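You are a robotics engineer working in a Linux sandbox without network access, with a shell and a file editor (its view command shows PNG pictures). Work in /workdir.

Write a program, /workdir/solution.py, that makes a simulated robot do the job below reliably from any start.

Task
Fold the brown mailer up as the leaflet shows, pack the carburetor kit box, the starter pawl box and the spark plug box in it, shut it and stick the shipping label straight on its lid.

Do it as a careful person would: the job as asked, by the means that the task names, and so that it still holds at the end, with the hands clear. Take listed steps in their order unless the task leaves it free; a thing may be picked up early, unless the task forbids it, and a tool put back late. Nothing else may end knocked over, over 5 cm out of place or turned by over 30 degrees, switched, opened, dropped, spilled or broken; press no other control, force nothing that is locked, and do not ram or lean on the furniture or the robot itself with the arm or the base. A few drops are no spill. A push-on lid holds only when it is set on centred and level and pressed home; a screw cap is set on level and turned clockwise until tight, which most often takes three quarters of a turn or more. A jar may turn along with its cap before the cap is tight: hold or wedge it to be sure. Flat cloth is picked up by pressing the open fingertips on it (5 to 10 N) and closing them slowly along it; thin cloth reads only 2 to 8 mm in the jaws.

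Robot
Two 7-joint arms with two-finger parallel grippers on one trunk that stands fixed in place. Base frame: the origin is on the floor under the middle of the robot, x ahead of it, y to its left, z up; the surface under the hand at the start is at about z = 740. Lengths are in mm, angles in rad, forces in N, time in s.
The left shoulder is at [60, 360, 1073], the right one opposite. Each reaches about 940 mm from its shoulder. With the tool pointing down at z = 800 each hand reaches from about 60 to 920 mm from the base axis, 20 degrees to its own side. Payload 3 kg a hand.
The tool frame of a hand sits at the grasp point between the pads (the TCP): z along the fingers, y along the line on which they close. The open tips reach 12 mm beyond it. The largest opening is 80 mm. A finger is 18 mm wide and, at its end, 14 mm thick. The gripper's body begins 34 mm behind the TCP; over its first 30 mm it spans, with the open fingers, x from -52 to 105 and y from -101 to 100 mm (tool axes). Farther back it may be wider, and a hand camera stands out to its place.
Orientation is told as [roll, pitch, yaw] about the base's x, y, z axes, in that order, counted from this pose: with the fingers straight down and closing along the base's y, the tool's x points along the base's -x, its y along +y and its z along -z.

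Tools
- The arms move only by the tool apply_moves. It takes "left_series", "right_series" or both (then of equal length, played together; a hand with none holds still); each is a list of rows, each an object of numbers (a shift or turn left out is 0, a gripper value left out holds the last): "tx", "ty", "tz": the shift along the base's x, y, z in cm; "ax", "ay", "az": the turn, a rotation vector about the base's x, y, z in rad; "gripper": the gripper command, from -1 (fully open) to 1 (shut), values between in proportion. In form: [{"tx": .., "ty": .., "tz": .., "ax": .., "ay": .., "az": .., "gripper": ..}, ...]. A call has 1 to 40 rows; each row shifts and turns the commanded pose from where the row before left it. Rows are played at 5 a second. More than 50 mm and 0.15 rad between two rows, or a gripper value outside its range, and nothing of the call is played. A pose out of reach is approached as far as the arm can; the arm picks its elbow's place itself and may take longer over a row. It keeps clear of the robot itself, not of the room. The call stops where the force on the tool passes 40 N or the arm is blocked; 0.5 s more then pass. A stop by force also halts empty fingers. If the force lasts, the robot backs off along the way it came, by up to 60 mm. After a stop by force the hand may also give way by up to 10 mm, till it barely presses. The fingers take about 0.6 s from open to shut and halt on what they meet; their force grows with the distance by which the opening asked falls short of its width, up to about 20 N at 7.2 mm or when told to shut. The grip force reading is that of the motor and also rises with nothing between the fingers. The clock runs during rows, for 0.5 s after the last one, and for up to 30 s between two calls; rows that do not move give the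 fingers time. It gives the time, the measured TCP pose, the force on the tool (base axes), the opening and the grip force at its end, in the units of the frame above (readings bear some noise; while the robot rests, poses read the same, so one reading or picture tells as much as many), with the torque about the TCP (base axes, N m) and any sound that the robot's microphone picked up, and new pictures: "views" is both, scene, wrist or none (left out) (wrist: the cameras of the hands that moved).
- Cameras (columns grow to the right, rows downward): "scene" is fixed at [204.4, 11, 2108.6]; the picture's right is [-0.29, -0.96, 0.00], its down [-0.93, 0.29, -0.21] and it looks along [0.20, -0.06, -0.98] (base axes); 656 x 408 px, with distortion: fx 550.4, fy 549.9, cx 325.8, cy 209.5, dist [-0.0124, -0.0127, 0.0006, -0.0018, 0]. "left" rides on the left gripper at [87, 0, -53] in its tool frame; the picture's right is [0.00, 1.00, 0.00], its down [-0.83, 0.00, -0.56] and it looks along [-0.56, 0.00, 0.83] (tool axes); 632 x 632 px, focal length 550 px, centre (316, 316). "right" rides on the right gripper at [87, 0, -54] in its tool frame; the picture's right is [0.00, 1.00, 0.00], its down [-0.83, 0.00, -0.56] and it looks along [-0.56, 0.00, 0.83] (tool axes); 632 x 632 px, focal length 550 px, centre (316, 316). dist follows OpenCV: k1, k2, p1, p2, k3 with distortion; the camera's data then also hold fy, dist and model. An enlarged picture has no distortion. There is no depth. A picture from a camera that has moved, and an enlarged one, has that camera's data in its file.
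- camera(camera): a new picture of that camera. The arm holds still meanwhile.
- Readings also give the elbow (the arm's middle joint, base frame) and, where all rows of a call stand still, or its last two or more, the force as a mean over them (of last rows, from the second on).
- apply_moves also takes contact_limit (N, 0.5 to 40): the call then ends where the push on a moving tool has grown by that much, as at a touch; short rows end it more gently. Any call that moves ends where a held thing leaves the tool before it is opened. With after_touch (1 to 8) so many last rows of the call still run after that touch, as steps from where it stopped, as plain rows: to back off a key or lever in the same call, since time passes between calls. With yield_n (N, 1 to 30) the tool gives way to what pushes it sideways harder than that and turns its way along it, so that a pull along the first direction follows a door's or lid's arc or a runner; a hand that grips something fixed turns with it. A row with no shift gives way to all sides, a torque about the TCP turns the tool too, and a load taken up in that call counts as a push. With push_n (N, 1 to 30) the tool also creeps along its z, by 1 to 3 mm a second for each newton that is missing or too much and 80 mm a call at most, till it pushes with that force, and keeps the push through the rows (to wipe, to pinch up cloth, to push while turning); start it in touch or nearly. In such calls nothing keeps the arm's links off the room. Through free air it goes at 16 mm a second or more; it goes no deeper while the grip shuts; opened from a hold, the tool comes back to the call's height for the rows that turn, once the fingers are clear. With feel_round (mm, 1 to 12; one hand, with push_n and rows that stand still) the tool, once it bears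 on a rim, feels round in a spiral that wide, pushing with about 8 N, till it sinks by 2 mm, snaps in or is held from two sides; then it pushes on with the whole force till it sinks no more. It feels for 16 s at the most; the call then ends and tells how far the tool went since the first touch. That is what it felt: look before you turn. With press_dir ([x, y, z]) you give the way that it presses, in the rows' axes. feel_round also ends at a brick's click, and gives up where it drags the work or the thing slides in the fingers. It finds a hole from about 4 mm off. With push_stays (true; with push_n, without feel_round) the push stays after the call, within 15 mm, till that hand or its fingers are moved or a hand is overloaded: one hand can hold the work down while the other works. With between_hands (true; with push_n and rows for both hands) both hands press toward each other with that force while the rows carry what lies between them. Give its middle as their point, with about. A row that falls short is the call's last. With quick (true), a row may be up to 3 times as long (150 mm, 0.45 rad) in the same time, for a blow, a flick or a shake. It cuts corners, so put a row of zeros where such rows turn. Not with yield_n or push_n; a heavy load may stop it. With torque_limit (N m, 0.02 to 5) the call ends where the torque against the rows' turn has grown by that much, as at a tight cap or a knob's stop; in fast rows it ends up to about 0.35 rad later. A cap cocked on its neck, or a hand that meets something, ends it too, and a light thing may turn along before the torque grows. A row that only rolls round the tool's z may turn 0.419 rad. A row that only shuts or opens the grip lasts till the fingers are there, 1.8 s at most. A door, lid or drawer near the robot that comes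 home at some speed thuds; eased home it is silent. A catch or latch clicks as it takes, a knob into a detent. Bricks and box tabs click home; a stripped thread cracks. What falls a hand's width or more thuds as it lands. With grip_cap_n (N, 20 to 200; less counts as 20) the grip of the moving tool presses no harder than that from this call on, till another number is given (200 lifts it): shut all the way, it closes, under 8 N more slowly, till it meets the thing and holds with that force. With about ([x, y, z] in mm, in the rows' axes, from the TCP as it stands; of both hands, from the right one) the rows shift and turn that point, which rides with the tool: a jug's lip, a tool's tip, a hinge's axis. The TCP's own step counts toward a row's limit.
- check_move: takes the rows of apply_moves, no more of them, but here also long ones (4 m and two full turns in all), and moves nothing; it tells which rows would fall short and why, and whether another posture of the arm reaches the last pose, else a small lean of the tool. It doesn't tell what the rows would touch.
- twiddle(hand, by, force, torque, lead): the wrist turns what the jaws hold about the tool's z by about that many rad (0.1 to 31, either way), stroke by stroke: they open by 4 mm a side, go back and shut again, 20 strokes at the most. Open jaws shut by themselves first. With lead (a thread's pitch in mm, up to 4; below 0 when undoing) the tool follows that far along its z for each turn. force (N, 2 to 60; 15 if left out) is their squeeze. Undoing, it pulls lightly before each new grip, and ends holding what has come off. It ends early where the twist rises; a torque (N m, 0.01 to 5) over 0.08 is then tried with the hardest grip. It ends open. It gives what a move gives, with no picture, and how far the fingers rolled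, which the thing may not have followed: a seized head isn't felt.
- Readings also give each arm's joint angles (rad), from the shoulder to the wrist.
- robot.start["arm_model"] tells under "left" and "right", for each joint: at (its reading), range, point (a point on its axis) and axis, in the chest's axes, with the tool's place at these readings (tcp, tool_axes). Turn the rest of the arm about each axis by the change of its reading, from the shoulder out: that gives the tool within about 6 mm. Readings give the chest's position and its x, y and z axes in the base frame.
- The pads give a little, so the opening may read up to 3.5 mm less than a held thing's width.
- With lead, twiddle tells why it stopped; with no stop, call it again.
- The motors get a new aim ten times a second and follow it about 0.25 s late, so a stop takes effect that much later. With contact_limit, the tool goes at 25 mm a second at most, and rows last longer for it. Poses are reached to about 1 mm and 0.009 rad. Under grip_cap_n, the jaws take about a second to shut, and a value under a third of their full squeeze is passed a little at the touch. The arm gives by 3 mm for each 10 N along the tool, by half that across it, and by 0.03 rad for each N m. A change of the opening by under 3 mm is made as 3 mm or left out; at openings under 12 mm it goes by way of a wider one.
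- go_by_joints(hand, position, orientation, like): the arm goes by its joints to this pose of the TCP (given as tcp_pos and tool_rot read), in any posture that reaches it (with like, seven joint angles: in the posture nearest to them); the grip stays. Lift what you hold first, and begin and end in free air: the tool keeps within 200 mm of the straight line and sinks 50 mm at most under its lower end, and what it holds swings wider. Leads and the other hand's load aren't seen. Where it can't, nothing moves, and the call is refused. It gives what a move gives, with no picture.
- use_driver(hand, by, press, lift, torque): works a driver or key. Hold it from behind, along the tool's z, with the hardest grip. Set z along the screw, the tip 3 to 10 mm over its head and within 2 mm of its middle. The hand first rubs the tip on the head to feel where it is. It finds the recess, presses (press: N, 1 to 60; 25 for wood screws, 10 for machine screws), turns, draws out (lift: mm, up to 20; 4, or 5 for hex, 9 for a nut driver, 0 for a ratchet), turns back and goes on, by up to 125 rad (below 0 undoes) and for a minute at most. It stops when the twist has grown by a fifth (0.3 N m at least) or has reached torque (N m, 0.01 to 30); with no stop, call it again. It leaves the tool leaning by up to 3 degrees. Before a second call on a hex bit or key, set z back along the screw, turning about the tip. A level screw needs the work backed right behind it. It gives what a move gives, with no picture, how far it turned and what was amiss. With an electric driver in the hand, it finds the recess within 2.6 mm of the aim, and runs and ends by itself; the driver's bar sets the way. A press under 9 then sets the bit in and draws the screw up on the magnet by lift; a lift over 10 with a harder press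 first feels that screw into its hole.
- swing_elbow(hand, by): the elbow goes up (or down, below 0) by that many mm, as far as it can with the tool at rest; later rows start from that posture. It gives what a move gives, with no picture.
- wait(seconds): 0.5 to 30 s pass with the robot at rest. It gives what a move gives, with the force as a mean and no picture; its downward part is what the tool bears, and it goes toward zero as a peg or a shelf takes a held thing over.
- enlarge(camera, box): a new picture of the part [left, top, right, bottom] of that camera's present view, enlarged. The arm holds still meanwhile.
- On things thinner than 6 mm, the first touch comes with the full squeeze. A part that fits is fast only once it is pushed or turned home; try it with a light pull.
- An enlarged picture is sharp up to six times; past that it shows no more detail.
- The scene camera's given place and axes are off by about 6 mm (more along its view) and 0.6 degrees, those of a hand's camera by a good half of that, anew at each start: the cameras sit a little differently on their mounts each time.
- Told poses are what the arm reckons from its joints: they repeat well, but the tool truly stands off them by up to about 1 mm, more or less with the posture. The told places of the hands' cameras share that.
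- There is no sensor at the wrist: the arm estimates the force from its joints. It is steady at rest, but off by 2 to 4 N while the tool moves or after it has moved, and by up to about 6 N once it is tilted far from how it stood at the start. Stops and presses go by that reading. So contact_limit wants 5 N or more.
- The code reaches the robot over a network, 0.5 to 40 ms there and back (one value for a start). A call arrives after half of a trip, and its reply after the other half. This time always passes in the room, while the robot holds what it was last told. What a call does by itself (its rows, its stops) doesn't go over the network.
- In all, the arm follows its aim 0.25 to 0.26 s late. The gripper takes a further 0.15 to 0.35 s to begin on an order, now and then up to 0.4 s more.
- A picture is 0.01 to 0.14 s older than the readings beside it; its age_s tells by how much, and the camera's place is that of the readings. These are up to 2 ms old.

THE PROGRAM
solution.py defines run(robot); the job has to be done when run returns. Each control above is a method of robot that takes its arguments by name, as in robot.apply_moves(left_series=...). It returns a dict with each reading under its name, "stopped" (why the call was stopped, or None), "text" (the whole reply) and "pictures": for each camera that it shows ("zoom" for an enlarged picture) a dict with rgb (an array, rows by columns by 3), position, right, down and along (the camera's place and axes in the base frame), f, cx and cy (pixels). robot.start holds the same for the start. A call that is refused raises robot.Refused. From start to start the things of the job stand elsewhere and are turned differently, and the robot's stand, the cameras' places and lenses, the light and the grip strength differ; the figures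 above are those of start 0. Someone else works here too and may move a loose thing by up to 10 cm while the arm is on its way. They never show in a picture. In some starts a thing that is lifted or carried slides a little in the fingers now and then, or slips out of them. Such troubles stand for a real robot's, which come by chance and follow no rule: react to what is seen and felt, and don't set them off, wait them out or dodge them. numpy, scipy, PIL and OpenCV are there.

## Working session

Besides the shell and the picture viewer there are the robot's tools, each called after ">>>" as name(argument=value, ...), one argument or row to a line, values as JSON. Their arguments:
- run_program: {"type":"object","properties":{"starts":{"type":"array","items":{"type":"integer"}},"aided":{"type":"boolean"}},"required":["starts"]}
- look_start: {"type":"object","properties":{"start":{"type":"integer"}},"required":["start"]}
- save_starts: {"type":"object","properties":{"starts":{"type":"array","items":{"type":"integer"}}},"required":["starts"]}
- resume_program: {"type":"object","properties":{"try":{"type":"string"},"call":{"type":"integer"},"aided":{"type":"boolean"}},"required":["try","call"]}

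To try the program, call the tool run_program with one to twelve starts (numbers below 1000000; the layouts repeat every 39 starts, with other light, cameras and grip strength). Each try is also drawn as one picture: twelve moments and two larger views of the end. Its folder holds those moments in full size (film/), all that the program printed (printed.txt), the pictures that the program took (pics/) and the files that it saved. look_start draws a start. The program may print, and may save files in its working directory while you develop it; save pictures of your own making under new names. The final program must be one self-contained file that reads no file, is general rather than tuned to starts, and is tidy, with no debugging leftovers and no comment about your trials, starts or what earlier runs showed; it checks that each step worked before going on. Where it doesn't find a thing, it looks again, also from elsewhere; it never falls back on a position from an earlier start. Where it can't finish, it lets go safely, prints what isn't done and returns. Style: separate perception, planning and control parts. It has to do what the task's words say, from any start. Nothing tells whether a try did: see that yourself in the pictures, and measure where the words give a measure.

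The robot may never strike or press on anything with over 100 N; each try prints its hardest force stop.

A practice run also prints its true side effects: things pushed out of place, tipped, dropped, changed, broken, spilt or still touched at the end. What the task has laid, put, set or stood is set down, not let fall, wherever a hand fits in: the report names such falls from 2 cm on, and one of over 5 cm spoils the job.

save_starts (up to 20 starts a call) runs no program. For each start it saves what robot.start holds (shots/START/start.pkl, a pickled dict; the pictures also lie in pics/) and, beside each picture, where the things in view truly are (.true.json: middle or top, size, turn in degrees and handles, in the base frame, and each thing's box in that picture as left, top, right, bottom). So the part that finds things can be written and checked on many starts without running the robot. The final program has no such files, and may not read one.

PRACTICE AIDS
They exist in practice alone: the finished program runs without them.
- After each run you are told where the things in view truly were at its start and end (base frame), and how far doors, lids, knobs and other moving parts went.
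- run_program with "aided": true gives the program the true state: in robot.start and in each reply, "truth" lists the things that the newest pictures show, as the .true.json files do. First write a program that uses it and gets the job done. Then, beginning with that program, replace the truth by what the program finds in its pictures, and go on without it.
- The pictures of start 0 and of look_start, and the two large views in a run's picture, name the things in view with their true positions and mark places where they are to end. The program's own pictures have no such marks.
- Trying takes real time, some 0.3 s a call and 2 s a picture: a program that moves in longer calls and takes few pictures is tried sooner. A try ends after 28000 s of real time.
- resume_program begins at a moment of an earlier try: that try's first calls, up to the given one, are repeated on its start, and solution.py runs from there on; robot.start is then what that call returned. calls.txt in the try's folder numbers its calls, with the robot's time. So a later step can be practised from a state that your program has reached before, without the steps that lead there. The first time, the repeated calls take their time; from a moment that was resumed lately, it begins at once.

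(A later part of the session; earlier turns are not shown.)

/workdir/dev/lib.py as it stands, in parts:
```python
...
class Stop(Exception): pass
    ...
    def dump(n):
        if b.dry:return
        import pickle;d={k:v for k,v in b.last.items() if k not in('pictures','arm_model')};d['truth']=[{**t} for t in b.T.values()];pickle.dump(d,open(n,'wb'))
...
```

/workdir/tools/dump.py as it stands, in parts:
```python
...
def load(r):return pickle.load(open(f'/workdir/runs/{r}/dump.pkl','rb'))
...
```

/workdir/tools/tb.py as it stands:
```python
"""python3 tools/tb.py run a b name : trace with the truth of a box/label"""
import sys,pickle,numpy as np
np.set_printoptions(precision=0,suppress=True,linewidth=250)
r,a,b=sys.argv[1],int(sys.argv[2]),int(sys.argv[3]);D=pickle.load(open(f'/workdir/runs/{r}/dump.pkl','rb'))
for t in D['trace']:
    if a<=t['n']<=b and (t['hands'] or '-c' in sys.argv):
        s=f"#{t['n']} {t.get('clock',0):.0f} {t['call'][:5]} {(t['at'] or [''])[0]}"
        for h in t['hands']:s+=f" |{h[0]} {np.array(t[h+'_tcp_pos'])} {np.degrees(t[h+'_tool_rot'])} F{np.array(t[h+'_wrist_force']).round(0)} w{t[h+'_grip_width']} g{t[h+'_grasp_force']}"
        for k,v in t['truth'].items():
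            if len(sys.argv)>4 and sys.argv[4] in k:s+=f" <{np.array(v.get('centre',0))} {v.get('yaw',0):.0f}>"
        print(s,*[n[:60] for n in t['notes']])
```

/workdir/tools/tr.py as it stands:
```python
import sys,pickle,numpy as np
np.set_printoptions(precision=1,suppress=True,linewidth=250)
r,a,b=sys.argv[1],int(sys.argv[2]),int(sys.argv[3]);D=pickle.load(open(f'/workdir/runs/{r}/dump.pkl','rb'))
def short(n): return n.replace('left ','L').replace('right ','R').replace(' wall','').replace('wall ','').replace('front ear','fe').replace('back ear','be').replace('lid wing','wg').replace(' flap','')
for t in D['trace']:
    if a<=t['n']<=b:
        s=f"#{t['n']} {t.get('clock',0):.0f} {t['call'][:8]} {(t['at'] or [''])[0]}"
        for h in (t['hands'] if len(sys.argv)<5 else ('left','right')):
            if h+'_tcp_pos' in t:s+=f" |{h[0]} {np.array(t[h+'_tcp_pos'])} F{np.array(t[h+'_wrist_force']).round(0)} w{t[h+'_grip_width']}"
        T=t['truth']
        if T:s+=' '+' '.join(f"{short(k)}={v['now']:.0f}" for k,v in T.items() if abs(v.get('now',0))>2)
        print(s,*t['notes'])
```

```bash
cd /workdir && cat src/40_control.py; python3 tools/tr.py 078_start109 282 300
```

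```text
# ======================================================================================
# Control
# ======================================================================================

DOWNWARD = {"press_dir": [0, 0, -1]}


class Blocked(Failed):
    """A hand has run into something."""


class Arms:
    """Moves the hands through poses and keeps the newest readings."""

    def __init__(self, robot):
        self.robot = robot
        self.readings = dict(robot.start)
        chest = vec(*robot.start["chest position"])
        self.kinematics = {hand: Kinematics(robot.start["arm_model"][hand], hand, chest) for hand in HANDS}
        self.aim = {hand: self.pose(hand) for hand in HANDS}
        self.clicks = 0                  # how often a click has been heard
        self.trail = []                  # the rows played since a hand was last in free air

    def call(self, control, **arguments):
        reply = getattr(self.robot, control)(**arguments)
        self.readings.update(reply)
        self.clicks += bool(re.search(r"^heard.*click", reply["text"], re.MULTILINE))
        return reply

    def pose(self, hand):
        axes = Rotation.from_euler("xyz", self.readings[f"{hand}_tool_rot"]).as_matrix() @ FINGERS_DOWN
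        return Pose.from_axes(hand, self.readings[f"{hand}_tcp_pos"], axes, self.width(hand))

    def width(self, hand):
        return self.readings[f"{hand}_grip_width"]

    def force(self, hand):
        return vec(*self.readings[f"{hand}_wrist_force"])

    def joints(self, hand):
        return vec(*self.readings[f"{hand}_joint angles"])

    def wait(self, seconds):
        self.call("wait", seconds=seconds)

    def resume_from_measured(self, hand):
        self.aim[hand] = self.pose(hand).grip(self.aim[hand].width)

    def _rows(self, paths, step, turn):
        """The poses of each hand, row by row, beginning with the present ones."""
        rows = {hand: [self.aim[hand]] for hand in paths}
        for index in range(max(map(len, paths.values()))):
            legs = {hand: (rows[hand][-1], path[min(index, len(path) - 1)]) for hand, path in paths.items()}
            count = max(1, *(int(np.ceil(share - 1e-6)) for start, end in legs.values() for share in (
                np.linalg.norm(end.p - start.p) / step,
                np.linalg.norm([end.yaw - start.yaw, *(end.lean - start.lean)]) / turn)))
            for hand, (start, end) in legs.items():
                rows[hand] += [start.toward(end, (row + 1) / count) for row in range(count)]
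        return rows

    @staticmethod
    def _series(poses):
        return [dict(zip(("tx", "ty", "tz", "ax", "ay", "az", "gripper"), map(float, (
            *(end.p - start.p) / 10, *Rotation.from_matrix(end.axes @ start.axes.T).as_rotvec(),
            np.clip(1 - end.width / 40, -1, 1))))) for start, end in zip(poses, poses[1:])]

    def move(self, paths, step=40, turn=8, carrying=False, **options):
        """Play a list of poses for each given hand; returns whether `contact_limit` ended it early."""
        rows = self._rows(paths, step, turn)
        while min(map(len, rows.values())) > 1:
            played = {hand: poses[:41] for hand, poses in rows.items()}
            reply = self.call("apply_moves", **{f"{hand}_series": self._series(poses)
                                                for hand, poses in played.items()}, **options)
            stop, short = reply["stopped"] or "", "out of reach" in reply["text"]
            row = re.search(r"row (\d+)", stop)
            done = int(row[1]) if row else 40
            self.trail = [] if "push_n" in options else [
                *self.trail, {hand: poses[:done] for hand, poses in played.items()}]
            for hand, poses in played.items():
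                self.aim[hand] = poses[min(done, len(poses) - 1)]
                if stop or short or "push_n" in options:
                    self.resume_from_measured(hand)
            if "left the tool" in stop:
                if carrying:
                    raise Failed("the fingers have lost their hold")
                rows = self._rows({hand: poses[done:] for hand, poses in rows.items()}, step, turn)
            elif stop and "contact_limit" in options:
                return True
            elif stop or short and any(np.linalg.norm(self.aim[hand].p - played[hand][-1].p) > 12 for hand in rows):
                raise Blocked(stop or "a pose is out of reach")
            else:
                rows = {hand: poses[40:] for hand, poses in rows.items()}
        return False

    def forget_trail(self):
        self.trail = []

    def retrace(self):
        """Go back the way the hands came."""
        for rows in self.trail[::-1]:
            self.move({hand: poses[::-1] for hand, poses in rows.items()})

    def go(self, hand, *poses, **options):
        return self.move({hand: poses}, **options)

    def grip(self, hand, width, rows=4, **options):
        return self.go(hand, *[self.aim[hand].grip(width)] * rows, **options)

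    def lift(self, hand, height):
        self.go(hand, self.aim[hand] + 12 * Z, self.aim[hand] + height * Z, step=30)
        self.resume_from_measured(hand)
        self.forget_trail()

    def bear(self, hand, force, *poses, **options):
        """Press straight down along the poses, or where the hand is."""
        self.go(hand, *poses or [self.aim[hand]] * 8, push_n=force, **DOWNWARD, **options)

    def hold_down(self, hand, force, rows=12):
        """Press straight down from close above, and keep pressing while the other hand works."""
        self.bear(hand, force, *[self.aim[hand]] * rows, push_stays=True)
        self.bear(hand, force, *[self.aim[hand] + self.force(hand) * vec(0.35, 0.35, 0)] * 4, push_stays=True)
        if self.force(hand)[2] < force / 2:
            raise Failed(f"the {hand} hand finds nothing to press on")

    def _by_joints(self, hand, pose, joints, halvings=2):
        """Go to a posture, in shorter legs if it is refused; returns whether the hand got there."""
        angles = Rotation.from_matrix(pose.axes @ FINGERS_DOWN).as_euler("xyz")
        try:
            reply = self.call("go_by_joints", hand=hand, position=pose.p.tolist(),
                              orientation=angles.tolist(), like=joints.tolist())
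        except self.robot.Refused:
            arm, middle = self.kinematics[hand], (self.joints(hand) + joints) / 2
            halfway = Pose.from_axes(hand, *arm.forward(middle)[:2], pose.width)
            halfway += max(min(self.aim[hand].p[2], pose.p[2]) - halfway.p[2], 0) * Z
            return (halvings > 0 and abs(middle - joints).max() > 0.2
                    and self._by_joints(hand, halfway, arm.reach(middle, halfway), halvings - 1)
                    and self._by_joints(hand, pose, joints, halvings - 1))
        self.aim[hand], self.trail = pose.grip(self.aim[hand].width), []
        if reply["stopped"]:
            self.resume_from_measured(hand)
            raise Failed(reply["stopped"])
        return True

    def unfold(self, hand, pose, swivel=45):
        """Go from any posture to a pose high in free air, with the elbow out."""
        joints = self.kinematics[hand].posture(pose, swivel)
        for share in (0.5, 1.0):
            if self._by_joints(hand, pose, joints):
                break
            self.go(hand, self.aim[hand].toward(pose, share))
        else:
            self._by_joints(hand, pose, joints)

    def travel(self, hand, *path, swivel=45, ready_for=None):
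        """Go through free air along the poses, into a posture that suits the last one or `ready_for`."""
        if abs(path[-1].width - self.aim[hand].width) > 0.5:
            self.grip(hand, path[-1].width, 1)
        poses = [self.aim[hand]]
        for end in path:
            start = poses[-1]
            count = int(max(6, np.linalg.norm(end.p - start.p) / 15, abs(end.yaw - start.yaw) / 6))
            poses += [start.toward(end, (index + 1) / count) for index in range(count)]
        arm = self.kinematics[hand]
        goal = arm.off_the_wall(arm.reach(arm.posture(ready_for or path[-1], swivel), path[-1]), path[-1])
        stops = arm.route(self.joints(hand), goal, poses)
        if stops is None:                # the elbow may first have to come round, with the tool at rest
            swung = arm.posture(poses[0], swivel)
            first, second = arm.route(self.joints(hand), swung, [poses[0]] * 9), arm.route(swung, goal, poses)
            stops = first and second and first + second
        if stops is None:
            self.go(hand, self.aim[hand] + 40 * Z)
            stops = [(pose + 90 * Z, arm.reach(goal, pose + 90 * Z, 10)) for pose in path] + [(path[-1], goal)]
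        for pose, joints in stops:
            if not self._by_joints(hand, pose, joints):
                self.go(hand, pose.grip(self.aim[hand].width))
#282 0 enlarge look:1733 Rbe=89 Rfe=89 Louter=39 Lfe=89
#283 0 camera look:1733 Rbe=89 Rfe=89 Louter=39 Lfe=89
#284 0 camera look:1733 Rbe=89 Rfe=89 Louter=39 Lfe=89
#285 484 apply_mo roll_side:2205 |l [487.3 184.9 819.6] F[-1.  2.  1.] w52.4 Ltop=63 Linner=12 Louter=90 Lfe=90 Rfe=89 Rbe=90 Lbe=90
#286 485 apply_mo roll_side:2208 |r [520.5 -44.1 890.6] F[-1.  2. -0.] w79.9 Ltop=64 Linner=10 Louter=90 Lfe=90 Lbe=90 front=84 back=83 Rbe=86
#287 489 apply_mo roll_side:2209 |l [487.4 191.  781.3] F[-2. -1.  2.] w24.3 Linner=82 Louter=89 Lfe=89 Ltop=78 Lbe=89 front=84 back=84 Rbe=86
#288 491 apply_mo lock_side:2173 |l [487.3 198.5 783.5] F[-0. -3.  1.] w13.2 Linner=112 Louter=90 Lfe=90 Ltop=68 Lbe=90 front=84 back=83 Rbe=86 STOP stopped in row 9 (left hand): the held thing left the tool; the commanded pose is now the measured one
#289 492 apply_mo lock_side:2173 |l [487.3 198.6 783.6] F[ 0. -2. -0.] w13.2 Linner=112 Louter=90 Lfe=90 Ltop=68 Lbe=90 front=84 back=83 Rbe=86
#290 494 apply_mo lock_side:2175 |l [487.6 197.1 781.2] F[-2. -0.  2.] w9.2 Linner=111 Louter=90 Lfe=90 Ltop=69 Lbe=90 front=84 back=83 Rbe=86
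#291 496 apply_mo lock_side:2181 |l [488.3 196.6 776.8] F[-5.  2. 21.] w9.2 Linner=108 Louter=90 Lfe=90 Ltop=72 Lbe=90 front=84 back=83 Rbe=86 Rfe=89
#292 498 apply_mo lock_side:2182 |l [488.5 196.  776.2] F[-4.  2. 16.] w11.3 Louter=90 Linner=110 Lfe=90 Ltop=69 Lbe=90 front=84 back=83 Rbe=86 Rfe=88
#293 502 apply_mo lock_side:2183 |l [478.4 271.4 902.7] F[-2. -1.  1.] w29.7 Ltop=42 Linner=64 Lfe=89 Louter=52 Rfe=88 Rbe=86 Lbe=87
#294 505 go_by_jo stand_by:1783 |l [489.5 352.6 927.3] F[-2. -1. -0.] w29.7 Rfe=88 Rbe=86 Ltop=42 Linner=64 Lfe=89 Louter=52
#295 506 go_by_jo stand_by:1783 |r [518.  -48.2 908.6] F[-0.  1. -0.] w79.9 Rfe=88 Rbe=86 Ltop=42 Linner=64 Lfe=89 Louter=52
#296 509 go_by_jo stand_by:1783 |r [ 486.5 -150.6  927. ] F[-0.  1.  0.] w79.9 Ltop=42 Linner=64 Lfe=89 Louter=52 Rfe=88 Lbe=87 Rbe=86
#297 0 enlarge look:1733 Ltop=42 Linner=64 Lfe=89 Louter=52 Rfe=88 Lbe=87 Rbe=86
#298 0 camera look:1733 Ltop=42 Linner=64 Lfe=89 Louter=52 Rfe=88 Lbe=87 Rbe=86
#299 0 camera look:1733 Ltop=42 Linner=64 Lfe=89 Louter=52 Rfe=88 Lbe=87 Rbe=86
#300 517 apply_mo let_go:1869 |l [489.8 352.3 927.1] F[-2. -1.  1.] w53.7 Ltop=42 Linner=64 Lfe=89 Louter=52 Rfe=88 Lbe=87 Rbe=86
```

```bash
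cd /workdir && for s in 109 106 99 90 116 94 84 96 114 104 87; do echo "== $s"; python3 - <<P
import pickle,numpy as np
np.set_printoptions(precision=1,suppress=True,linewidth=250)
D=pickle.load(open('runs/078_start$s/dump.pkl','rb'))
def short(n): return n.replace('left ','L').replace('right ','R').replace(' wall','').replace('wall ','').replace('front ear','fe').replace('back ear','be').replace('lid wing','wg').replace(' flap','')
tr=D['trace'];base={}
for i,t in enumerate(tr):
    if t['at'] and t['at'][0].startswith('lock_side') or t['at'] and t['at'][0]=='roll_side:2209':
        h=t['hands'][0];T=t['truth'];m=T.get('brown mailer')
        p=np.array(t[h+'_tcp_pos'])
        s=' '.join(f"{short(k)}={v['now']:.0f}" for k,v in sorted(T.items()) if k.startswith(h) and 'ear' not in k and 'wing' not in k)
        print(' ',t['n'],t['at'][0][-4:],h[0],(p-m['centre']) if m else p,'F',np.array(t[h+'_wrist_force']).round(0),'w',t[h+'_grip_width'],'g',t[h+'_grasp_force'],s,[n[:30] for n in t['notes']])
P
done 2>&1 | cut -c1-170 | head -90
```

```text
== 109
  287 2209 l [-10.6  89.   39.3] F [-2. -1.  2.] w 24.3 g 0.1 Linner=82 Louter=89 Ltop=78 []
  288 2173 l [-10.7  94.5  41.5] F [-0. -3.  1.] w 13.2 g 6.2 Linner=112 Louter=90 Ltop=68 ['STOP stopped in row 9 (left ha']
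  289 2173 l [-10.7  93.6  41.6] F [ 0. -2. -0.] w 13.2 g 5.2 Linner=112 Louter=90 Ltop=68 []
  290 2175 l [-10.4  95.1  39.2] F [-2. -0.  2.] w 9.2 g 42.1 Linner=111 Louter=90 Ltop=69 []
  291 2181 l [-10.7  95.6  34.8] F [-5.  2. 21.] w 9.2 g 17.9 Linner=108 Louter=90 Ltop=72 []
  292 2182 l [-9.5 95.  35.2] F [-4.  2. 16.] w 11.3 g 3.6 Linner=110 Louter=90 Ltop=69 []
  293 2183 l [ 48.4 163.4 108.7] F [-2. -1.  1.] w 29.7 g 0.0 Linner=64 Louter=52 Ltop=42 []
== 106
  302 2209 l [ 1.3 88.1 40.4] F [1. 0. 2.] w 23.5 g 1.5 Linner=73 Louter=90 Ltop=87 []
  303 2173 l [ 1.4 94.1 41.4] F [ 0. -0. -2.] w 13.6 g 4.1 Linner=110 Louter=90 Ltop=70 ['STOP stopped in row 9 (left ha']
  304 2173 l [ 1.4 95.  41.5] F [ 0.  0. -2.] w 13.9 g 4.3 Linner=110 Louter=90 Ltop=70 []
  305 2175 l [ 1.7 95.4 39. ] F [-0.  0. -1.] w 9.3 g 35.9 Linner=109 Louter=90 Ltop=71 []
  306 2181 l [ 2.7 95.1 34. ] F [-1.  1. 14.] w 9.3 g 11.6 Linner=105 Louter=90 Ltop=75 []
  307 2182 l [ 2.9 94.  33.6] F [ 0.  3. 13.] w 12.5 g 0.0 Linner=99 Louter=90 Ltop=80 ['heard: click, click']
  308 2183 l [ -6.7 169.2 161.1] F [-0.  0. -2.] w 30.4 g 0.1 Linner=99 Louter=90 Ltop=80 []
  336 2209 r [  0.8 -87.1  39.4] F [0. 3. 2.] w 25.2 g 0.7 Rinner=58 Router=90 Rtop=99 []
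  337 2173 r [  0.6 -94.2  41.9] F [-2.  4.  3.] w 15.1 g 7.0 Rinner=108 Router=90 Rtop=70 []
  338 2175 r [  1.2 -95.1  37.9] F [-0.  1.  0.] w 9.0 g 36.0 Rinner=111 Router=90 Rtop=70 []
  339 2181 r [  1.7 -95.1  32.8] F [ 1. -0. 14.] w 9.6 g 12.2 Rinner=100 Router=90 Rtop=80 ['heard: click, click']
  340 2182 r [  1.8 -94.1  33. ] F [ 2. -3. 11.] w 12.5 g 0.1 Rinner=94 Router=90 Rtop=86 []
  341 2183 r [  -9.6 -169.3  158. ] F [-0.  1. -1.] w 29.6 g 0.1 Router=90 Rtop=86 []
== 99
  267 2209 l [ 3.4 87.5 40.4] F [-0. -0.  2.] w 25.7 g 1.6 Linner=69 Louter=90 Ltop=88 []
  268 2173 l [ 4.2 94.5 41.4] F [1. 1. 1.] w 13.5 g 5.4 Linner=110 Louter=90 Ltop=70 ['STOP stopped in row 9 (left ha']
  269 2173 l [ 3.  94.1 41.6] F [1. 1. 1.] w 13.5 g 6.5 Linner=110 Louter=90 Ltop=70 []
  270 2175 l [ 4.2 94.9 39.2] F [ 2. -1. -1.] w 9.2 g 42.9 Linner=109 Louter=90 Ltop=71 []
  271 2181 l [ 5.3 95.5 33.9] F [ 0.  1. 14.] w 9.5 g 13.8 Linner=103 Louter=90 Ltop=77 []
  272 2182 l [ 4.6 93.6 32.8] F [-0. -0. 10.] w 12.4 g 0.2 Linner=97 Louter=90 Ltop=82 ['heard: click, click']
  273 2183 l [ -4.3 169.6 161.1] F [ 1. -1.  0.] w 30.5 g 0.2 Linner=97 Louter=90 Ltop=82 []
  301 2209 r [ -1.5 -87.5  39.4] F [-1. -2.  4.] w 23.5 g 1.2 Rinner=60 Router=90 Rtop=99 []
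  302 2173 r [ -0.6 -94.7  42.5] F [0. 2. 3.] w 12.7 g 33.9 Rinner=112 Router=90 Rtop=68 ['STOP stopped in row 9 (right h']
  303 2173 r [  0.1 -94.4  42.3] F [-0.  0.  4.] w 12.4 g 32.9 Rinner=112 Router=90 Rtop=68 []
  304 2175 r [ -0.1 -94.9  38.9] F [ 0. -2.  1.] w 9.2 g 42.6 Rinner=110 Router=90 Rtop=71 []
  305 2181 r [  1.3 -95.2  33.6] F [-2. -4. 18.] w 9.5 g 14.6 Rinner=100 Router=90 Rtop=80 ['heard: click, click']
  306 2182 r [  1.2 -93.3  31.9] F [-1. -3. 12.] w 12.4 g 0.1 Rinner=93 Router=90 Rtop=87 []
  307 2183 r [  -9.9 -168.3  157.8] F [-0. -1. -0.] w 29.4 g 0.1 Router=90 Rtop=86 []
== 90
  286 2209 l [ 2.6 87.2 40.8] F [ 1. -0.  3.] w 25.6 g 1.7 Linner=69 Louter=90 Ltop=88 []
  287 2173 l [ 3.2 93.7 42.1] F [ 2. -1.  0.] w 13.6 g 5.5 Linner=110 Louter=90 Ltop=70 ['STOP stopped in row 10 (left h']
  288 2173 l [ 3.2 94.1 42.4] F [ 2. -1.  2.] w 13.6 g 5.4 Linner=109 Louter=90 Ltop=71 []
  289 2175 l [ 2.9 95.3 38.1] F [ 2. -1.  1.] w 9.2 g 43.9 Linner=108 Louter=90 Ltop=72 []
  290 2181 l [ 3.4 95.5 35.3] F [-1.  1. 16.] w 9.6 g 14.2 Linner=103 Louter=90 Ltop=78 []
  291 2182 l [ 3.3 94.6 33.3] F [ 0.  0. 13.] w 12.4 g 0.0 Linner=97 Louter=90 Ltop=82 ['heard: click, click']
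  292 2183 l [ -5.4 170.7 161.6] F [ 2. -0. -0.] w 30.4 g 0.0 Linner=97 Louter=90 Ltop=82 []
  320 2209 r [  0.7 -88.   39.7] F [-1.  3.  1.] w 25.6 g 0.8 Rinner=59 Router=90 Rtop=98 []
  321 2173 r [  0.6 -94.   41.8] F [-0.  1.  0.] w 13.2 g 11.5 Rinner=110 Router=90 Rtop=70 ['STOP stopped in row 10 (right ']
  322 2173 r [  0.4 -94.1  41.3] F [0. 2. 2.] w 13.2 g 11.9 Rinner=109 Router=90 Rtop=71 []
  323 2175 r [  0.6 -95.3  38.7] F [-1. -2. -0.] w 9.2 g 43.9 Rinner=102 Router=90 Rtop=78 []
  324 2181 r [  1.5 -94.7  33.4] F [-3. -6. 16.] w 9.6 g 14.1 Rinner=100 Router=90 Rtop=80 ['heard: click, click']
  325 2182 r [  1.5 -93.5  32.2] F [-2. -3. 12.] w 12.4 g 0.1 Rinner=92 Router=90 Rtop=87 []
  326 2183 r [ -12.5 -168.9  157.1] F [-0.  1. -0.] w 29.6 g 0.0 Router=90 Rtop=87 []
== 116
  294 2209 l [ 2.4 87.  40.6] F [-1.  0. -0.] w 26.2 g 0.9 Linner=72 Louter=89 Ltop=85 []
  295 2173 l [ 3.  94.  41.5] F [ 0. -1. -0.] w 13.4 g 5.6 Linner=110 Louter=90 Ltop=70 ['STOP stopped in row 9 (left ha']
  296 2173 l [ 1.8 93.4 41.5] F [1. 1. 0.] w 13.4 g 5.4 Linner=110 Louter=90 Ltop=70 []
  297 2175 l [ 2.7 94.1 38.4] F [-1.  1.  2.] w 9.1 g 39.9 Linner=109 Louter=90 Ltop=71 []
  298 2181 l [ 3.8 95.1 33.1] F [-3.  1. 15.] w 9.6 g 13.3 Linner=102 Louter=90 Ltop=79 []
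  299 2182 l [ 3.7 94.2 33.8] F [-4.  4. 14.] w 12.5 g 0.1 Linner=99 Louter=90 Ltop=80 ['heard: click, click']
  300 2183 l [ -5.6 169.8 160.8] F [-3. -1.  0.] w 30.5 g 0.0 Linner=99 Louter=90 Ltop=80 []
  324 2209 r [ -0.2 -87.5  39.4] F [-1.  1.  2.] w 25.9 g 0.6 Rinner=58 Router=90 Rtop=99 []
  325 2173 r [ -0.6 -94.6  41.7] F [-0.  2.  0.] w 13.4 g 8.4 Rinner=109 Router=90 Rtop=71 ['STOP stopped in row 10 (right ']
  326 2173 r [ -0.3 -94.8  41.5] F [-1.  2.  3.] w 13.4 g 8.2 Rinner=108 Router=90 Rtop=72 []
  327 2175 r [  0.3 -94.5  38.7] F [ 1. -4. -0.] w 9.4 g 39.9 Rinner=101 Router=90 Rtop=80 []
  328 2181 r [  1.1 -95.4  33.4] F [-0. -4. 16.] w 9.6 g 12.7 Rinner=100 Router=90 Rtop=81 ['heard: click, click']
  329 2182 r [  1.  -93.9  32.8] F [ 0. -5. 12.] w 12.5 g 0.0 Rinner=91 Router=90 Rtop=89 []
  330 2183 r [ -11.5 -167.8  157.4] F [ 0.  0. -1.] w 29.5 g 0.1 Router=90 Rtop=89 []
== 94
  243 2209 l [-0.1 87.1 40.5] F [ 0. -1.  3.] w 25.5 g 1.1 Linner=74 Louter=89 Ltop=85 []
  244 2173 l [ 1.  93.1 41.6] F [-0. -1.  2.] w 13.7 g 3.5 Linner=110 Louter=90 Ltop=70 ['STOP stopped in row 9 (left ha']
  245 2173 l [ 0.8 94.1 41.6] F [ 0. -0.  2.] w 13.7 g 4.3 Linner=110 Louter=90 Ltop=70 []
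  246 2175 l [ 0.7 94.3 38.8] F [-1. -0.  2.] w 9.1 g 37.7 Linner=109 Louter=90 Ltop=71 []
  247 2181 l [ 1.2 94.  34.9] F [-2.  2. 19.] w 9.3 g 12.8 Linner=104 Louter=90 Ltop=76 []
  248 2182 l [ 1.2 93.5 34. ] F [-2.  1. 15.] w 12.3 g 0.1 Linner=98 Louter=90 Ltop=82 ['heard: click, click']
  249 2183 l [ -6.2 168.5 161.4] F [1. 1. 1.] w 30.4 g 0.1 Linner=98 Louter=90 Ltop=82 []
  272 2209 r [ -2.  -89.4  39.2] F [-1.  4.  2.] w 26.0 g 1.2 Rinner=60 Router=90 Rtop=99 []
  273 2173 r [ -1.5 -93.9  41.9] F [-2.  8.  1.] w 14.4 g 6.7 Rinner=110 Router=90 Rtop=69 []
  274 2175 r [ -1.1 -95.8  40.4] F [-1.  2.  1.] w 12.9 g 0.9 Rinner=110 Router=90 Rtop=69 ['STOP stopped in row 3 (right h']
  275 2175 r [ -1.3 -94.9  38.7] F [-0.  2.  1.] w 9.1 g 37.8 Rinner=110 Router=90 Rtop=70 []
  276 2181 r [  0.2 -94.4  32.7] F [-1. -1. 17.] w 9.5 g 13.1 Rinner=100 Router=90 Rtop=81 ['heard: click, click']
  277 2182 r [  0.4 -94.8  31.7] F [-2. -3. 14.] w 12.5 g 0.0 Rinner=93 Router=90 Rtop=88 []
  278 2183 r [ -14.  -168.   157.1] F [-0.  2.  2.] w 29.4 g 0.0 Router=90 Rtop=87 []
== 84
  269 2209 l [-0.7 88.  40. ] F [ 0. -1. -0.] w 23.9 g 2.1 Linner=71 Louter=90 Ltop=88 []
  270 2173 l [-1.4 94.7 41.6] F [-1. -1. -1.] w 13.3 g 4.9 Linner=110 Louter=90 Ltop=70 ['STOP stopped in row 9 (left ha']
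  271 2173 l [-1.9 95.  42.3] F [-0.  0.  1.] w 13.7 g 6.4 Linner=110 Louter=90 Ltop=71 []
  272 2175 l [-1.1 95.2 39.2] F [-0. -0.  0.] w 9.1 g 38.1 Linner=108 Louter=90 Ltop=72 []
  273 2181 l [-0.9 94.9 34.4] F [-2.  2. 14.] w 9.5 g 12.0 Linner=104 Louter=90 Ltop=77 []
  274 2182 l [-0.8 94.1 33.8] F [-3.  2. 13.] w 12.5 g 0.0 Linner=98 Louter=90 Ltop=81 ['heard: click, click']
  275 2183 l [-10.7 169.9 161.1] F [-1. -2. -1.] w 30.4 g 0.1 Linner=98 Louter=90 Ltop=81 []
```

```bash
cd /workdir && grep -n "def squeezing" -B42 -A22 src/30_planning.py; python3 tools/tb.py 078_start109 36 90 carb | cut -c1-220
```

```text
402-def on_ear_top(frame, wall, above=0):
403-    """A fingertip on the top edge of a folded back ear, for the angle of the back wall."""
404-    return frame.pose(96.5, WALL_CREASE + 60.3 * cos(wall) - 33 * sin(wall) - 2,
405-                      CARD / 2 + 60.3 * sin(wall) + 33 * cos(wall) + above, 0, (0, -8), 80, (0, 46.6, TIP))
406-
407-
408-# ---- the side walls
409-
410-
411-def under_strip(frame, u, height):
412-    return frame.pose(u, 0, height, 0, (20, 0), 36, (0, 18 + FINGER, TIP - 16))
413-
414-
415-def on_side(frame, outer, top, inner, radius, lean, width=None, sink=0):
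416-    """The inner finger on the inner wall, `radius` from its crease, for the strip's three angles.
417-
418-    Without a width, the other finger backs the outer wall.
419-    """
420-    def way(angle):
421-        return vec(cos(angle), sin(angle))
422-
423-    slope = outer + top + inner
424-    crease = vec(SIDE_CREASE, CARD / 2) + 65 * way(outer) + 6.5 * way(outer + top)
425-    if slope < 90 - lean:
426-        touch, face, up = crease + 61.8 * way(slope), FINGER, 61.8 - radius
427-    else:
428-        touch, face, up = crease + radius * way(slope) + CARD / 2 * way(slope - 90), FINGER * (slope < 180 - lean), 0
429-    if width is None:
430-        width = (101.9 + touch[1] * cos(outer) - touch[0]) / cos(lean)
431-    return frame.pose(touch[0], 0, touch[1] - sink, 0, (lean, 0), width, (0, width / 2 + face, TIP - up))
432-
433-
434-# arguments of on_side
435-SIDE_RAISING = ((35, 8, 7, 46, 20, 36), (45, 13, 12, 46, 20, 36))
436-SIDE_CREASING = ((60, 15, 15, 44, 18, 36), (80, 20, 15, 42, 12, 36), (60, 13, 12, 44, 18, 36),
437-                 (40, 9, 9, 46, 20, 36), (32, 6, 6, 46, 20, 36))
438-SIDE_OVER_EARS = ((60, 20, 15, 44, 20, 42), (75, 30, 15, 42, 22, 49), (85, 44, 14, 40, 24, 49),
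439-                  (88, 57, 15, 40, 24, 49), (89.5, 64, 16, 40, 24))
440-SIDE_DOWN = ((89.5, 80, 16, 40, 24), (89.5, 90, 26, 40, 19), (89.5, 94, 38, 40, 13), (89.5, 95, 52, 40, 6),
441-             (89.5, 94, 65, 41, 0))
442-
443-
444:def squeezing(frame, height, width):
445-    """The hand leans inward, so that the closing finger lifts the inner wall's tabs over the base."""
446-    return frame.pose(107, 0, height, 0, (-14, 0), width, (0, -width / 2, TIP))
447-
448-
449-def round_side(frame, height, width):
450-    """The fingers round a doubled side wall."""
451-    return frame.pose(100.9 - max(width, 9.3) / 2, 0, height, width=width)
452-
453-
454-# ---- the lid
455-
456-
457-def lid_hands(mailer):
458-    """The hand that works the lid, which must not be cramped, and the one that holds the rim."""
459-    return HANDS if np.hypot(mailer.x - 60, mailer.y - 360) > 490 else HANDS[::-1]
460-
461-
462-class Lid:
463-    """The lid's hinge, its way up from there, its inward normal and its flap's crease."""
464-
465-    def __init__(self, wall, slope):
466-        self.wall, self.slope = wall, slope
#38 52 apply pick_box:2014 |l [580. 346. 784.] [   0.    0. -122.] F[-2. -0.  2.] w65.9 g0.1 <[583. 348. 748.] 59>
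#39 54 apply pick_box:2015 |l [580. 346. 757.] [   0.    0. -122.] F[-2. -1.  1.] w65.9 g0.1 <[583. 348. 748.] 59>
#40 56 apply pick_box:2016 |l [580. 346. 757.] [  -0.    0. -122.] F[-2. -1.  0.] w45.4 g23.3 <[581. 349. 749.] 58> heard: crack
#41 58 apply pick_box:2019 |l [579. 347. 862.] [  -0.    0. -122.] F[-1.  0. -0.] w45.4 g23.4 <[581. 349. 853.] 58>
#42 58 go_by go_round:1788 |l [601. 391. 817.] [   0.    0. -122.] F[-2.  0. -0.] w45.4 g23.9 <[603. 393. 809.] 58>
#43 62 apply set_down:1839 |l [601. 391. 757.] [  -0.   -0. -122.] F[-2. -2.  1.] w45.4 g23.4 <[603. 394. 749.] 58>
#44 64 apply set_down:1845 |l [601. 390. 882.] [  -0.    0. -122.] F[-0. -1. -0.] w62.4 g0.0 <[603. 394. 748.] 58>
#45 65 apply park_box:2030 |l [601. 390. 882.] [  -0.   -0. -122.] F[-1. -1. -0.] w79.9 g0.0 <[603. 394. 748.] 58>
#46 67 go_by park_box:2030 |l [510. 390. 982.] [  0.   0. -90.] F[-1. -2. -2.] w79.9 g0.0 <[603. 394. 748.] 58>
#47 68 go_by park_box:2030 |r [ 510. -390.  982.] [-0.  0. 90.] F[-1.  1. -1.] w79.9 g0.1 <[603. 394. 748.] 58>
#48 69 apply go_round:1788 |l [510. 390. 982.] [  0.  -0. -90.] F[-1. -1. -0.] w58.1 g0.0 <[603. 394. 748.] 58>
#49 71 go_by go_round:1788 |l [575. 279. 933.] [ -0.   0. -97.] F[-4.  1.  1.] w58.1 g0.1 <[603. 394. 748.] 58>
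#50 72 go_by go_round:1788 |l [639. 170. 885.] [  -0.    0. -105.] F[-2.  0.  0.] w58.1 g0.1 <[603. 394. 748.] 58>
#53 74 apply pick_box:2014 |l [639. 167. 784.] [  -0.    0. -104.] F[-1. -1.  2.] w58.1 g0.0 <[603. 394. 748.] 58>
#54 76 apply pick_box:2015 |l [640. 167. 756.] [   0.    0. -104.] F[-1. -0.  0.] w58.1 g0.1 <[603. 394. 748.] 58>
#55 78 apply pick_box:2016 |l [639. 167. 756.] [   0.    0. -103.] F[-1. -1. -0.] w38.3 g33.3 <[603. 394. 748.] 58>
#56 80 apply pick_box:2019 |l [639. 168. 862.] [  -0.    0. -103.] F[-2.  1. -0.] w38.3 g33.1 <[603. 394. 748.] 58>
#57 81 go_by go_round:1788 |l [570. 289. 840.] [  -0.    0. -103.] F[-0. -2.  0.] w38.3 g33.0 <[603. 394. 748.] 58>
#58 83 go_by go_round:1788 |l [502. 410. 817.] [  -0.    0. -103.] F[-1. -0. -1.] w38.3 g33.6 <[603. 394. 748.] 58>
#59 87 apply set_down:1839 |l [501. 411. 756.] [   0.    0. -103.] F[-1.  0. -1.] w38.3 g33.2 <[603. 394. 748.] 58>
#60 90 apply set_down:1845 |l [501. 411. 881.] [   0.    0. -103.] F[ 0. -1. -1.] w54.3 g0.1 <[603. 394. 748.] 58>
#61 91 apply park_box:2030 |l [501. 411. 882.] [  -0.    0. -103.] F[ 0. -1. -0.] w79.9 g0.0 <[603. 394. 748.] 58>
#62 92 go_by park_box:2030 |l [510. 390. 982.] [  0.  -0. -90.] F[-2. -0. -0.] w79.9 g0.1 <[603. 394. 748.] 58>
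#63 93 go_by park_box:2030 |r [ 510. -390.  982.] [-0.  0. 90.] F[-1.  2. -1.] w79.9 g0.0 <[603. 394. 748.] 58>
#64 94 apply go_round:1788 |l [510. 390. 982.] [  0.  -0. -90.] F[-2. -0. -0.] w40.0 g0.1 <[603. 394. 748.] 58>
#65 96 go_by go_round:1788 |l [341. 283. 889.] [ -7.  10. -51.] F[-1. -2. -0.] w40.0 g0.0 <[603. 394. 748.] 58>
#68 99 apply pick_box:2014 |l [342. 284. 789.] [ -6.   8. -53.] F[-1. -1.  1.] w40.0 g0.1 <[603. 394. 748.] 58>
#69 100 apply pick_box:2015 |l [341. 284. 761.] [ -5.   6. -53.] F[-2. -1.  0.] w40.0 g0.1 <[603. 394. 748.] 58>
#70 103 apply pick_box:2016 |l [341. 284. 762.] [ -5.   6. -53.] F[-1. -0.  1.] w22.7 g40.6 <[603. 394. 748.] 58>
#71 105 apply pick_box:2019 |l [342. 283. 866.] [ -8.  10. -53.] F[-2.  0. -0.] w22.7 g40.7 <[603. 394. 748.] 58>
#72 106 go_by go_round:1788 |l [345. 298. 863.] [ -7.   9. -53.] F[-2. -2. -1.] w22.7 g40.9 <[603. 394. 748.] 58>
#73 107 go_by go_round:1788 |l [373. 415. 843.] [ -4.   4. -53.] F[-1. -0. -2.] w22.7 g40.5 <[603. 394. 748.] 58>
#74 109 go_by go_round:1788 |l [401. 531. 822.] [  0.  -0. -53.] F[-2. -1. -0.] w22.7 g40.1 <[603. 394. 748.] 58>
#75 112 apply set_down:1839 |l [401. 531. 765.] [  0.   0. -53.] F[-0.  1.  1.] w22.7 g40.3 <[603. 394. 748.] 58> STOP stopped in row 12 (left hand): the force on the tool ch
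#76 114 apply set_down:1845 |l [401. 530. 887.] [  0.   0. -53.] F[-1. -1. -2.] w35.9 g0.0 <[603. 394. 748.] 58>
#77 116 apply stroke:1964 |r [ 510. -390.  982.] [-0.  0. 90.] F[-0.  1.  1.] w0.0 g32.2 <[603. 394. 748.] 58>
#78 118 go_by stroke:1964 |r [ 454. -257.  940.] [ 0.  0. 85.] F[ 0.  0. -1.] w0.0 g32.8 <[603. 394. 748.] 58>
#79 119 go_by stroke:1964 |r [ 405. -137.  902.] [-0.  0. 79.] F[ 1.  1. -1.] w0.0 g32.1 <[603. 394. 748.] 58>
#80 121 apply stroke:1964 |l [401. 531. 887.] [  0.  -0. -53.] F[-2. -2. -0.] w0.0 g32.8 <[603. 394. 748.] 58>
#81 122 go_by stroke:1964 |l [414. 423. 891.] [  0.   0. -65.] F[-2.  0.  0.] w0.0 g32.3 <[603. 394. 748.] 58>
#82 123 go_by stroke:1964 |l [428. 317. 895.] [ -0.   0. -77.] F[ 0. -0. -1.] w0.0 g32.4 <[603. 394. 748.] 58>
#83 124 go_by stroke:1964 |l [441. 209. 899.] [  0.   0. -90.] F[-0. -1.  0.] w0.0 g32.6 <[603. 394. 748.] 58>
#84 126 go_by stroke:1964 |l [452. 118. 902.] [  -0.    0. -101.] F[-2. -1. -0.] w0.0 g32.7 <[603. 394. 748.] 58>
#88 128 apply stroke:1968 |l [452. 118. 755.] [  -0.    0. -100.] F[-1.  1. 10.] w0.0 g32.5 |r [ 405. -137.  755.] [-0.  0. 79.] F[-2. -2. 10.] w0.0 g32.2 <[603. 394. 748.] 58>
#89 132 apply stroke:1971 |l [378. 165. 755.] [  0.  -0. -75.] F[ 2. -2. 10.] w0.0 g32.5 |r [444. -86. 755.] [  0.   0. 105.] F[-5. -6. 10.] w0.0 g32.5 <[603. 394. 748.] 58>
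#90 134 apply stroke:1973 |l [377. 166. 913.] [  0.  -0. -75.] F[ 0. -1. -0.] w0.0 g32.4 |r [444. -86. 913.] [  0.   0. 105.] F[-1.  1.  0.] w0.0 g32.8 <[603. 394. 748.] 58>
```

```bash
cd /workdir && grep -n "BOX_SIZES =" -A3 src/*.py; grep -n "GRIP_PLAY" src/*.py | head -3; grep -n "def box_grasp" -A22 src/30_planning.py; grep -l "crack" runs/*/log.txt; python3 - <<'P'
import pickle,numpy as np,glob
np.set_printoptions(precision=1,suppress=True,linewidth=250)
for f in sorted(glob.glob('runs/07[3-8]_start*/dump.pkl')):
    tr=pickle.load(open(f,'rb'))['trace'];out=[];gmax=max(t.get('left_grasp_force',0) for t in tr)
    for a,t in zip(tr,tr[1:]):
        if t['at'] and t['at'][0].startswith('pick_box') and t['hands']:
            h=t['hands'][0]
            if h+'_grasp_force' in a and a[h+'_grasp_force']<3<t[h+'_grasp_force'] and t[h+'_grip_width']>10:
                out.append(f"{t[h+'_grip_width']}/{t[h+'_grasp_force']:.0f}"+('!' if t['notes'] else ''))
    print(f[5:-9],f'{gmax:.0f}',*out)
P
```

```text
src/10_geometry.py:252:BOX_SIZES = {"carburetor kit box": (75, 50, 17),
src/10_geometry.py-253-             "starter pawl box": (60, 42, 17),
src/10_geometry.py-254-             "spark plug box": (88, 24, 22)}
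src/10_geometry.py-255-
src/30_planning.py:220:GRIP_PLAY = 16                           # the fingers come down this much wider than a box
src/30_planning.py:258:    span, pose = (box.size[1] + GRIP_PLAY) / 2 + FINGER, box_grasp(hand, box, 0, 0, lean=0)
src/30_planning.py:294:    return box_grasp(hand, box._replace(yaw=0) if overreach(hand, box, edge) > 0 else box, 128, GRIP_PLAY)
235:def box_grasp(hand, box, above, opening, lean=None):
236-    """The fingers round the top of a box, `above` higher and `opening` wider than it.
237-
238-    Unless `lean` is given, the hand leans toward or away from its shoulder no more than the arm asks for.
239-    """
240-    if lean is None:
241-        return max((box_grasp(hand, box, above, opening, lean) for lean in sorted(range(-32, 21, 2), key=abs)),
242-                   key=lambda pose: min(0, slack(hand, pose) - 14, np.linalg.norm(arm_span(hand, pose)) - 330))
243-    shoulder = vec(60, -360 * SIDE[hand], box.floor)
244-    facing = bearing(box.x - shoulder[0], box.y - shoulder[1]) + 35 * SIDE[hand]
245-    frame = Frame((box.x, box.y), wrap(box.yaw, facing, 180) - 90, height=box.floor)
246-    inward = unit(frame.local(shoulder)[:2])
247-    return frame.pose(0, 0, box.size[2] - GRIP_DEPTH + above, 0, inward * lean, box.size[1] + opening)
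248-
249-
250-def overreach(hand, box, edge):
251-    """How much nearer a box must be for the upright hand to get round it, clear of the leaflet."""
252-    return max(box.x + 102 * abs(sin(box.yaw)) + 20 * abs(cos(box.yaw)) - edge - LEAFLET_DEPTH,
253-               4 - slack(hand, box_grasp(hand, box, 0, 0, lean=0)))
254-
255-
256-def crowding(hand, box, others, mailer):
257-    """How much room the fingers lack among other boxes, or the hand beside the folded mailer."""
runs/077_start44/log.txt
runs/078_start109/log.txt
073_start14 40 39.7/25 22.9/38 22.9/39 47.4/25 39.4/31 39.4/31 22.9/39
073_start25 40 47.7/24 47.7/24 39.9/30 22.8/39
073_start32 24 23.4/23 23.4/23 48.4/22 40.8/22 23.4/22
073_start7 37 40.3/28 22.9/35 47.6/21 47.6/22 40.3/28 22.9/35
077_start39 22 48.4/18 40.6/20 23.0/21 48.4/18 40.6/21 23.2/20
077_start40 32 47.3/27 40.3/30 23.0/30
077_start44 45 46.2/36 37.4/25! 22.6/42 22.6/43 46.1/36 37.3/28 37.3/27 37.3/28 22.6/44
077_start48 0
077_start49 34 48.1/32 22.9/32 48.1/31 40.3/32 22.9/32
077_start50 30 48.5/22 40.7/22 23.0/28 48.5/22 40.7/22 23.0/28
077_start55 38 22.8/38 46.5/31 38.7/32 22.8/37
077_start60 0
077_start67 37 47.9/36 40.2/37
077_start70 21 48.5/18 40.6/20
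077_start76 36 48.2/27 48.2/27 40.2/30 22.8/33
077_start77 39 45.6/20 39.4/31 22.8/37 45.8/18 39.4/30
078_start104 32 40.4/29 23.0/30 48.2/30 48.2/30 40.4/30 23.0/31
078_start106 37 48.1/31 40.3/31 22.9/36 48.4/28 40.3/28 22.9/35
078_start109 42 45.4/23! 38.3/33 22.7/41
078_start114 40 46.4/24 39.7/36 22.9/38 46.4/23 39.7/36 22.9/38
078_start116 41 45.8/20 39.8/38 22.8/40 45.6/23 39.1/25 22.8/39
078_start83 23 48.6/18 40.8/18 23.2/22
078_start84 38 22.8/37 46.7/22 38.8/24 22.8/37
078_start87 32 40.3/31 23.1/31 48.3/30 40.3/31 23.1/31 23.1/31
078_start90 45 47.6/32 38.8/25 47.2/33 38.8/24 22.8/43
078_start94 38 48.3/29 40.5/32 23.0/37 23.0/37
078_start96 36 40.3/35 48.0/34 40.3/34 23.0/35
078_start99 44 38.9/36 45.6/25 38.9/26 22.1/41
```

```bash
cd /workdir && python3 tools/tb.py 078_start109 266 294 "brown mailer" | cut -c1-200; python3 - <<'P'
import pickle,numpy as np
np.set_printoptions(precision=1,suppress=True,linewidth=250)
for r,a,b in (('078_start109',279,293),('078_start106',294,308)):
  D=pickle.load(open(f'runs/{r}/dump.pkl','rb'))
  for t in D['trace']:
    if a<=t['n']<=b and t['hands']:
        T=t['truth'];print(t['n'],t['at'][0],{k:(v['centre'],round(v.get('yaw',0),1)) for k,v in T.items() if k in('brown mailer','inside')},{k:(v['pivot'],np.round(v['axis'],3).tolist()) for k,v in T.items() if k in('left outer wall',)})
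P
```

```text
#266 448 apply pinch:1803 |r [421.  32. 787.] [ -5. -17.  91.] F[-2.  1. -0.] w35.9 g0.1 <[489. 101. 741.] -90>
#267 452 apply pinch:1804 |r [420.  32. 788.] [ -5. -17.  91.] F[-2.  1. -1.] w2.7 g41.5 <[487. 101. 742.] -91>
#271 454 apply raise_side:2150 |l [490. 354. 791.] [-20.  -0.  -1.] F[-2.  5. -0.] w35.6 g0.0 |r [422.  20. 793.] [ -5. -28.  91.] F[-0. -2.  0.] w2.7 g42.0 <[488.  97. 761.] -91>
#272 456 apply raise_side:2154 |l [489. 345. 791.] [-20.  -0.  -1.] F[-1.  3. -2.] w35.9 g0.0 |r [421.  31. 788.] [ -5. -17.  91.] F[-2. -2.  4.] w2.7 g41.9 <[488. 100. 742.] -91>
#273 459 apply raise_side:2156 |l [489. 301. 836.] [-20.  -0.  -1.] F[-1.  3. -1.] w35.9 g0.1 <[488. 100. 742.] -91>
#274 464 apply roll_side:2201 |l [489. 333. 809.] [-20.  -0.  -1.] F[-2. -0. -0.] w35.9 g0.0 <[488. 101. 742.] -91>
#275 466 apply unpinch:1811 |r [413.  32. 882.] [ -5. -17.  91.] F[-1.  1. -0.] w29.7 g0.0 <[488. 100. 741.] -91>
#276 468 apply square_back_wall:2161 |r [413.  32. 881.] [ -5. -17.  91.] F[-1.  1. -0.] w79.9 g0.1 <[488. 100. 741.] -91>
#277 470 go_by square_back_wall:2161 |r [510. -43. 892.] [ 0. -8. -1.] F[-1.  1. -1.] w79.9 g0.0 <[488. 100. 741.] -91>
#278 471 go_by square_back_wall:2161 |r [535. -43. 857.] [ 0. -8. -0.] F[-1. -0.  1.] w79.9 g0.1 <[488. 100. 741.] -91>
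#279 472 apply square_back_wall:2162 |r [535. -43. 830.] [ 0. -8. -1.] F[-1.  0.  2.] w79.9 g0.0 <[488. 100. 741.] -91>
#280 475 apply square_back_wall:2163 |r [534. -42. 820.] [ 1. -8. -1.] F[-4. -1. 15.] w79.9 g0.0 <[488. 100. 742.] -91>
#281 477 apply square_back_wall:2165 |r [509. -40. 814.] [ 0. -8. -0.] F[-4.  1. 12.] w79.9 g0.0 <[488. 101. 742.] -91>
#285 484 apply roll_side:2205 |l [487. 185. 820.] [-24.  -0.  -1.] F[-1.  2.  1.] w52.4 g0.1 <[504.  96. 741.] -87>
#286 485 apply roll_side:2208 |r [520. -44. 891.] [-1. -8. -1.] F[-1.  2. -0.] w79.9 g0.0 <[507.  95. 741.] -85>
#287 489 apply roll_side:2209 |l [487. 191. 781.] [-0. -0. -1.] F[-2. -1.  2.] w24.3 g0.1 <[498. 102. 742.] -91>
#288 491 apply lock_side:2173 |l [487. 198. 784.] [14. -0. -1.] F[-0. -3.  1.] w13.2 g6.2 <[498. 104. 742.] -91> STOP stopped in row 9 (left hand): the held thing left the t
#289 492 apply lock_side:2173 |l [487. 199. 784.] [14. -0. -1.] F[ 0. -2. -0.] w13.2 g5.2 <[498. 105. 742.] -91>
#290 494 apply lock_side:2175 |l [488. 197. 781.] [-0.  0. -1.] F[-2. -0.  2.] w9.2 g42.1 <[498. 102. 742.] -91>
#291 496 apply lock_side:2181 |l [488. 197. 777.] [-0. -0. -1.] F[-5.  2. 21.] w9.2 g17.9 <[499. 101. 742.] -91>
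#292 498 apply lock_side:2182 |l [488. 196. 776.] [ 0. -0. -1.] F[-4.  2. 16.] w11.3 g3.6 <[498. 101. 741.] -91>
#293 502 apply lock_side:2183 |l [478. 271. 903.] [-0.  0. -1.] F[-2. -1.  1.] w29.7 g0.0 <[430. 108. 794.] -90>
#294 505 go_by stand_by:1783 |l [490. 353. 927.] [  0.  -6. -90.] F[-2. -1. -0.] w29.7 g0.0 <[430. 108. 794.] -90>Traceback (most recent call last):
  File "<stdin>", line 7, in <module>
KeyError: 'centre'
```

```bash
cd /workdir && python3 - <<'P'
import pickle,numpy as np,glob
np.set_printoptions(precision=1,suppress=True,linewidth=250)
for f in sorted(glob.glob('runs/07[3-8]_start*/dump.pkl')):
    tr=pickle.load(open(f,'rb'))['trace']
    ii=[i for i,t in enumerate(tr) if t['at'] and t['at'][0].startswith('square_back_wall')]
    if not ii: continue
    i=ii[0]
    while i+1 in ii:i+=1
    def m(t):
        v=t['truth'].get('brown mailer');return np.array([*v['centre'][:2],v['yaw']]) if v else None
    m0=m(tr[i-1]);s=f[5:-9]+f' {m0}'
    for t in (tr[i-1],tr[i],tr[i+4]):
        s+=f" |{np.array(t['right_tcp_pos'])-[m0[0],m0[1],740]} F{np.array(t['right_wrist_force']).round(0)}"
    print(s,*[(m(tr[i+k])-m0).round(0) for k in (4,5,6)])
P
grep -n "def on_ear_top" -A5 src/30_planning.py; grep -n "def pose" -A16 src/10_geometry.py
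```

```text
073_start14 [450.  49. -91.] |[  43.2 -143.    80.4] F[-4. -1. 13.] |[  19.4 -142.1   73.3] F[-4.  0. 14.] |[  20.9 -143.3   62. ] F[ 1. -1. 14.] [15. -7.  5.] [18. -7.  7.] [7. 1. 0.]
073_start25 [465.  -3. -91.] |[  47.8 -142.3   80.3] F[-2.  0. 14.] |[  22.6 -142.1   72.4] F[ 3.  1. 12.] |[  22.5 -142.    72.1] F[ 3. -1. 14.] [ 2. -1.  0.] [ 2. -1.  0.] [ 2.  2. -1.]
073_start32 [469.  70. -91.] |[  48.3 -143.2   79.9] F[-4.  0. 13.] |[  21.1 -142.2   74.1] F[-4. -0. 12.] |[  22.  -143.1   68.7] F[-1. -2. 14.] [ 9. -4.  2.] [13. -5.  4.] [8. 1. 1.]
073_start7 [459.  17. -92.] |[  45.3 -142.6   79.3] F[-3. -1. 13.] |[  24.5 -142.6   72.8] F[ 5. -0. 14.] |[  23.8 -142.5   72.8] F[ 4. -1. 14.] [-3.  0.  0.] [-2.  0.  0.] [-2.  3.  0.]
077_start39 [508. 152. -91.] |[  48.7 -144.1   80.2] F[-2.  0. 13.] |[  23.8 -143.3   72.2] F[ 2. -2. 12.] |[  23.6 -143.4   72.1] F[ 3. -2. 14.] [ 3. -1.  0.] [ 3. -1.  0.] [3. 0. 0.]
077_start40 [431. -26. -91.] |[  43.1 -142.8   79.2] F[-3. -1. 12.] |[  20.8 -142.3   72.1] F[-1. -3. 14.] |[  20.7 -142.2   72.1] F[-1. -3. 14.] [-2.  1.  0.] [0. 0. 1.] [-3.  3. -1.]
402:def on_ear_top(frame, wall, above=0):
403-    """A fingertip on the top edge of a folded back ear, for the angle of the back wall."""
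404-    return frame.pose(96.5, WALL_CREASE + 60.3 * cos(wall) - 33 * sin(wall) - 2,
405-                      CARD / 2 + 60.3 * sin(wall) + 33 * cos(wall) + above, 0, (0, -8), 80, (0, 46.6, TIP))
406-
407-
143:    def pose(self, u, v, z, turn=0, lean=(0, 0), width=0, at=(0, 0, TIP)):
144-        """The pose that has the tool's point `at` at (u, v, z).
145-
146-        The camera is before the fingers (-v) at turn 0, outside them at 90 and behind them at 180.
147-        """
148-        pose = Pose(self.point(u, v, z), self.yaw + 90 + self.side * turn, self.way(*lean)[:2], width)
149-        return pose + -pose.axes @ (vec(*at) * vec(1, self.side, 1))
150-
151-    def aimed(self, place, along, closing, width, at=(0, 0, TIP)):
152-        """The pose that has `at` at `place`, with given ways of the fingers and the closing line."""
153-        z = unit(self.way(*along))
154-        y = self.way(*closing) * self.side
155-        y = unit(y - z * (y @ z))
156-        axes = np.c_[np.cross(y, z), y, z]
157-        p = self.point(*place) - axes @ (vec(*at) * vec(1, self.side, 1))
158-        return Pose.from_axes(self.hand, p, axes, width)
159-Traceback (most recent call last):
  File "<stdin>", line 13, in <module>
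TypeError: 'NoneType' object is not subscriptable
```

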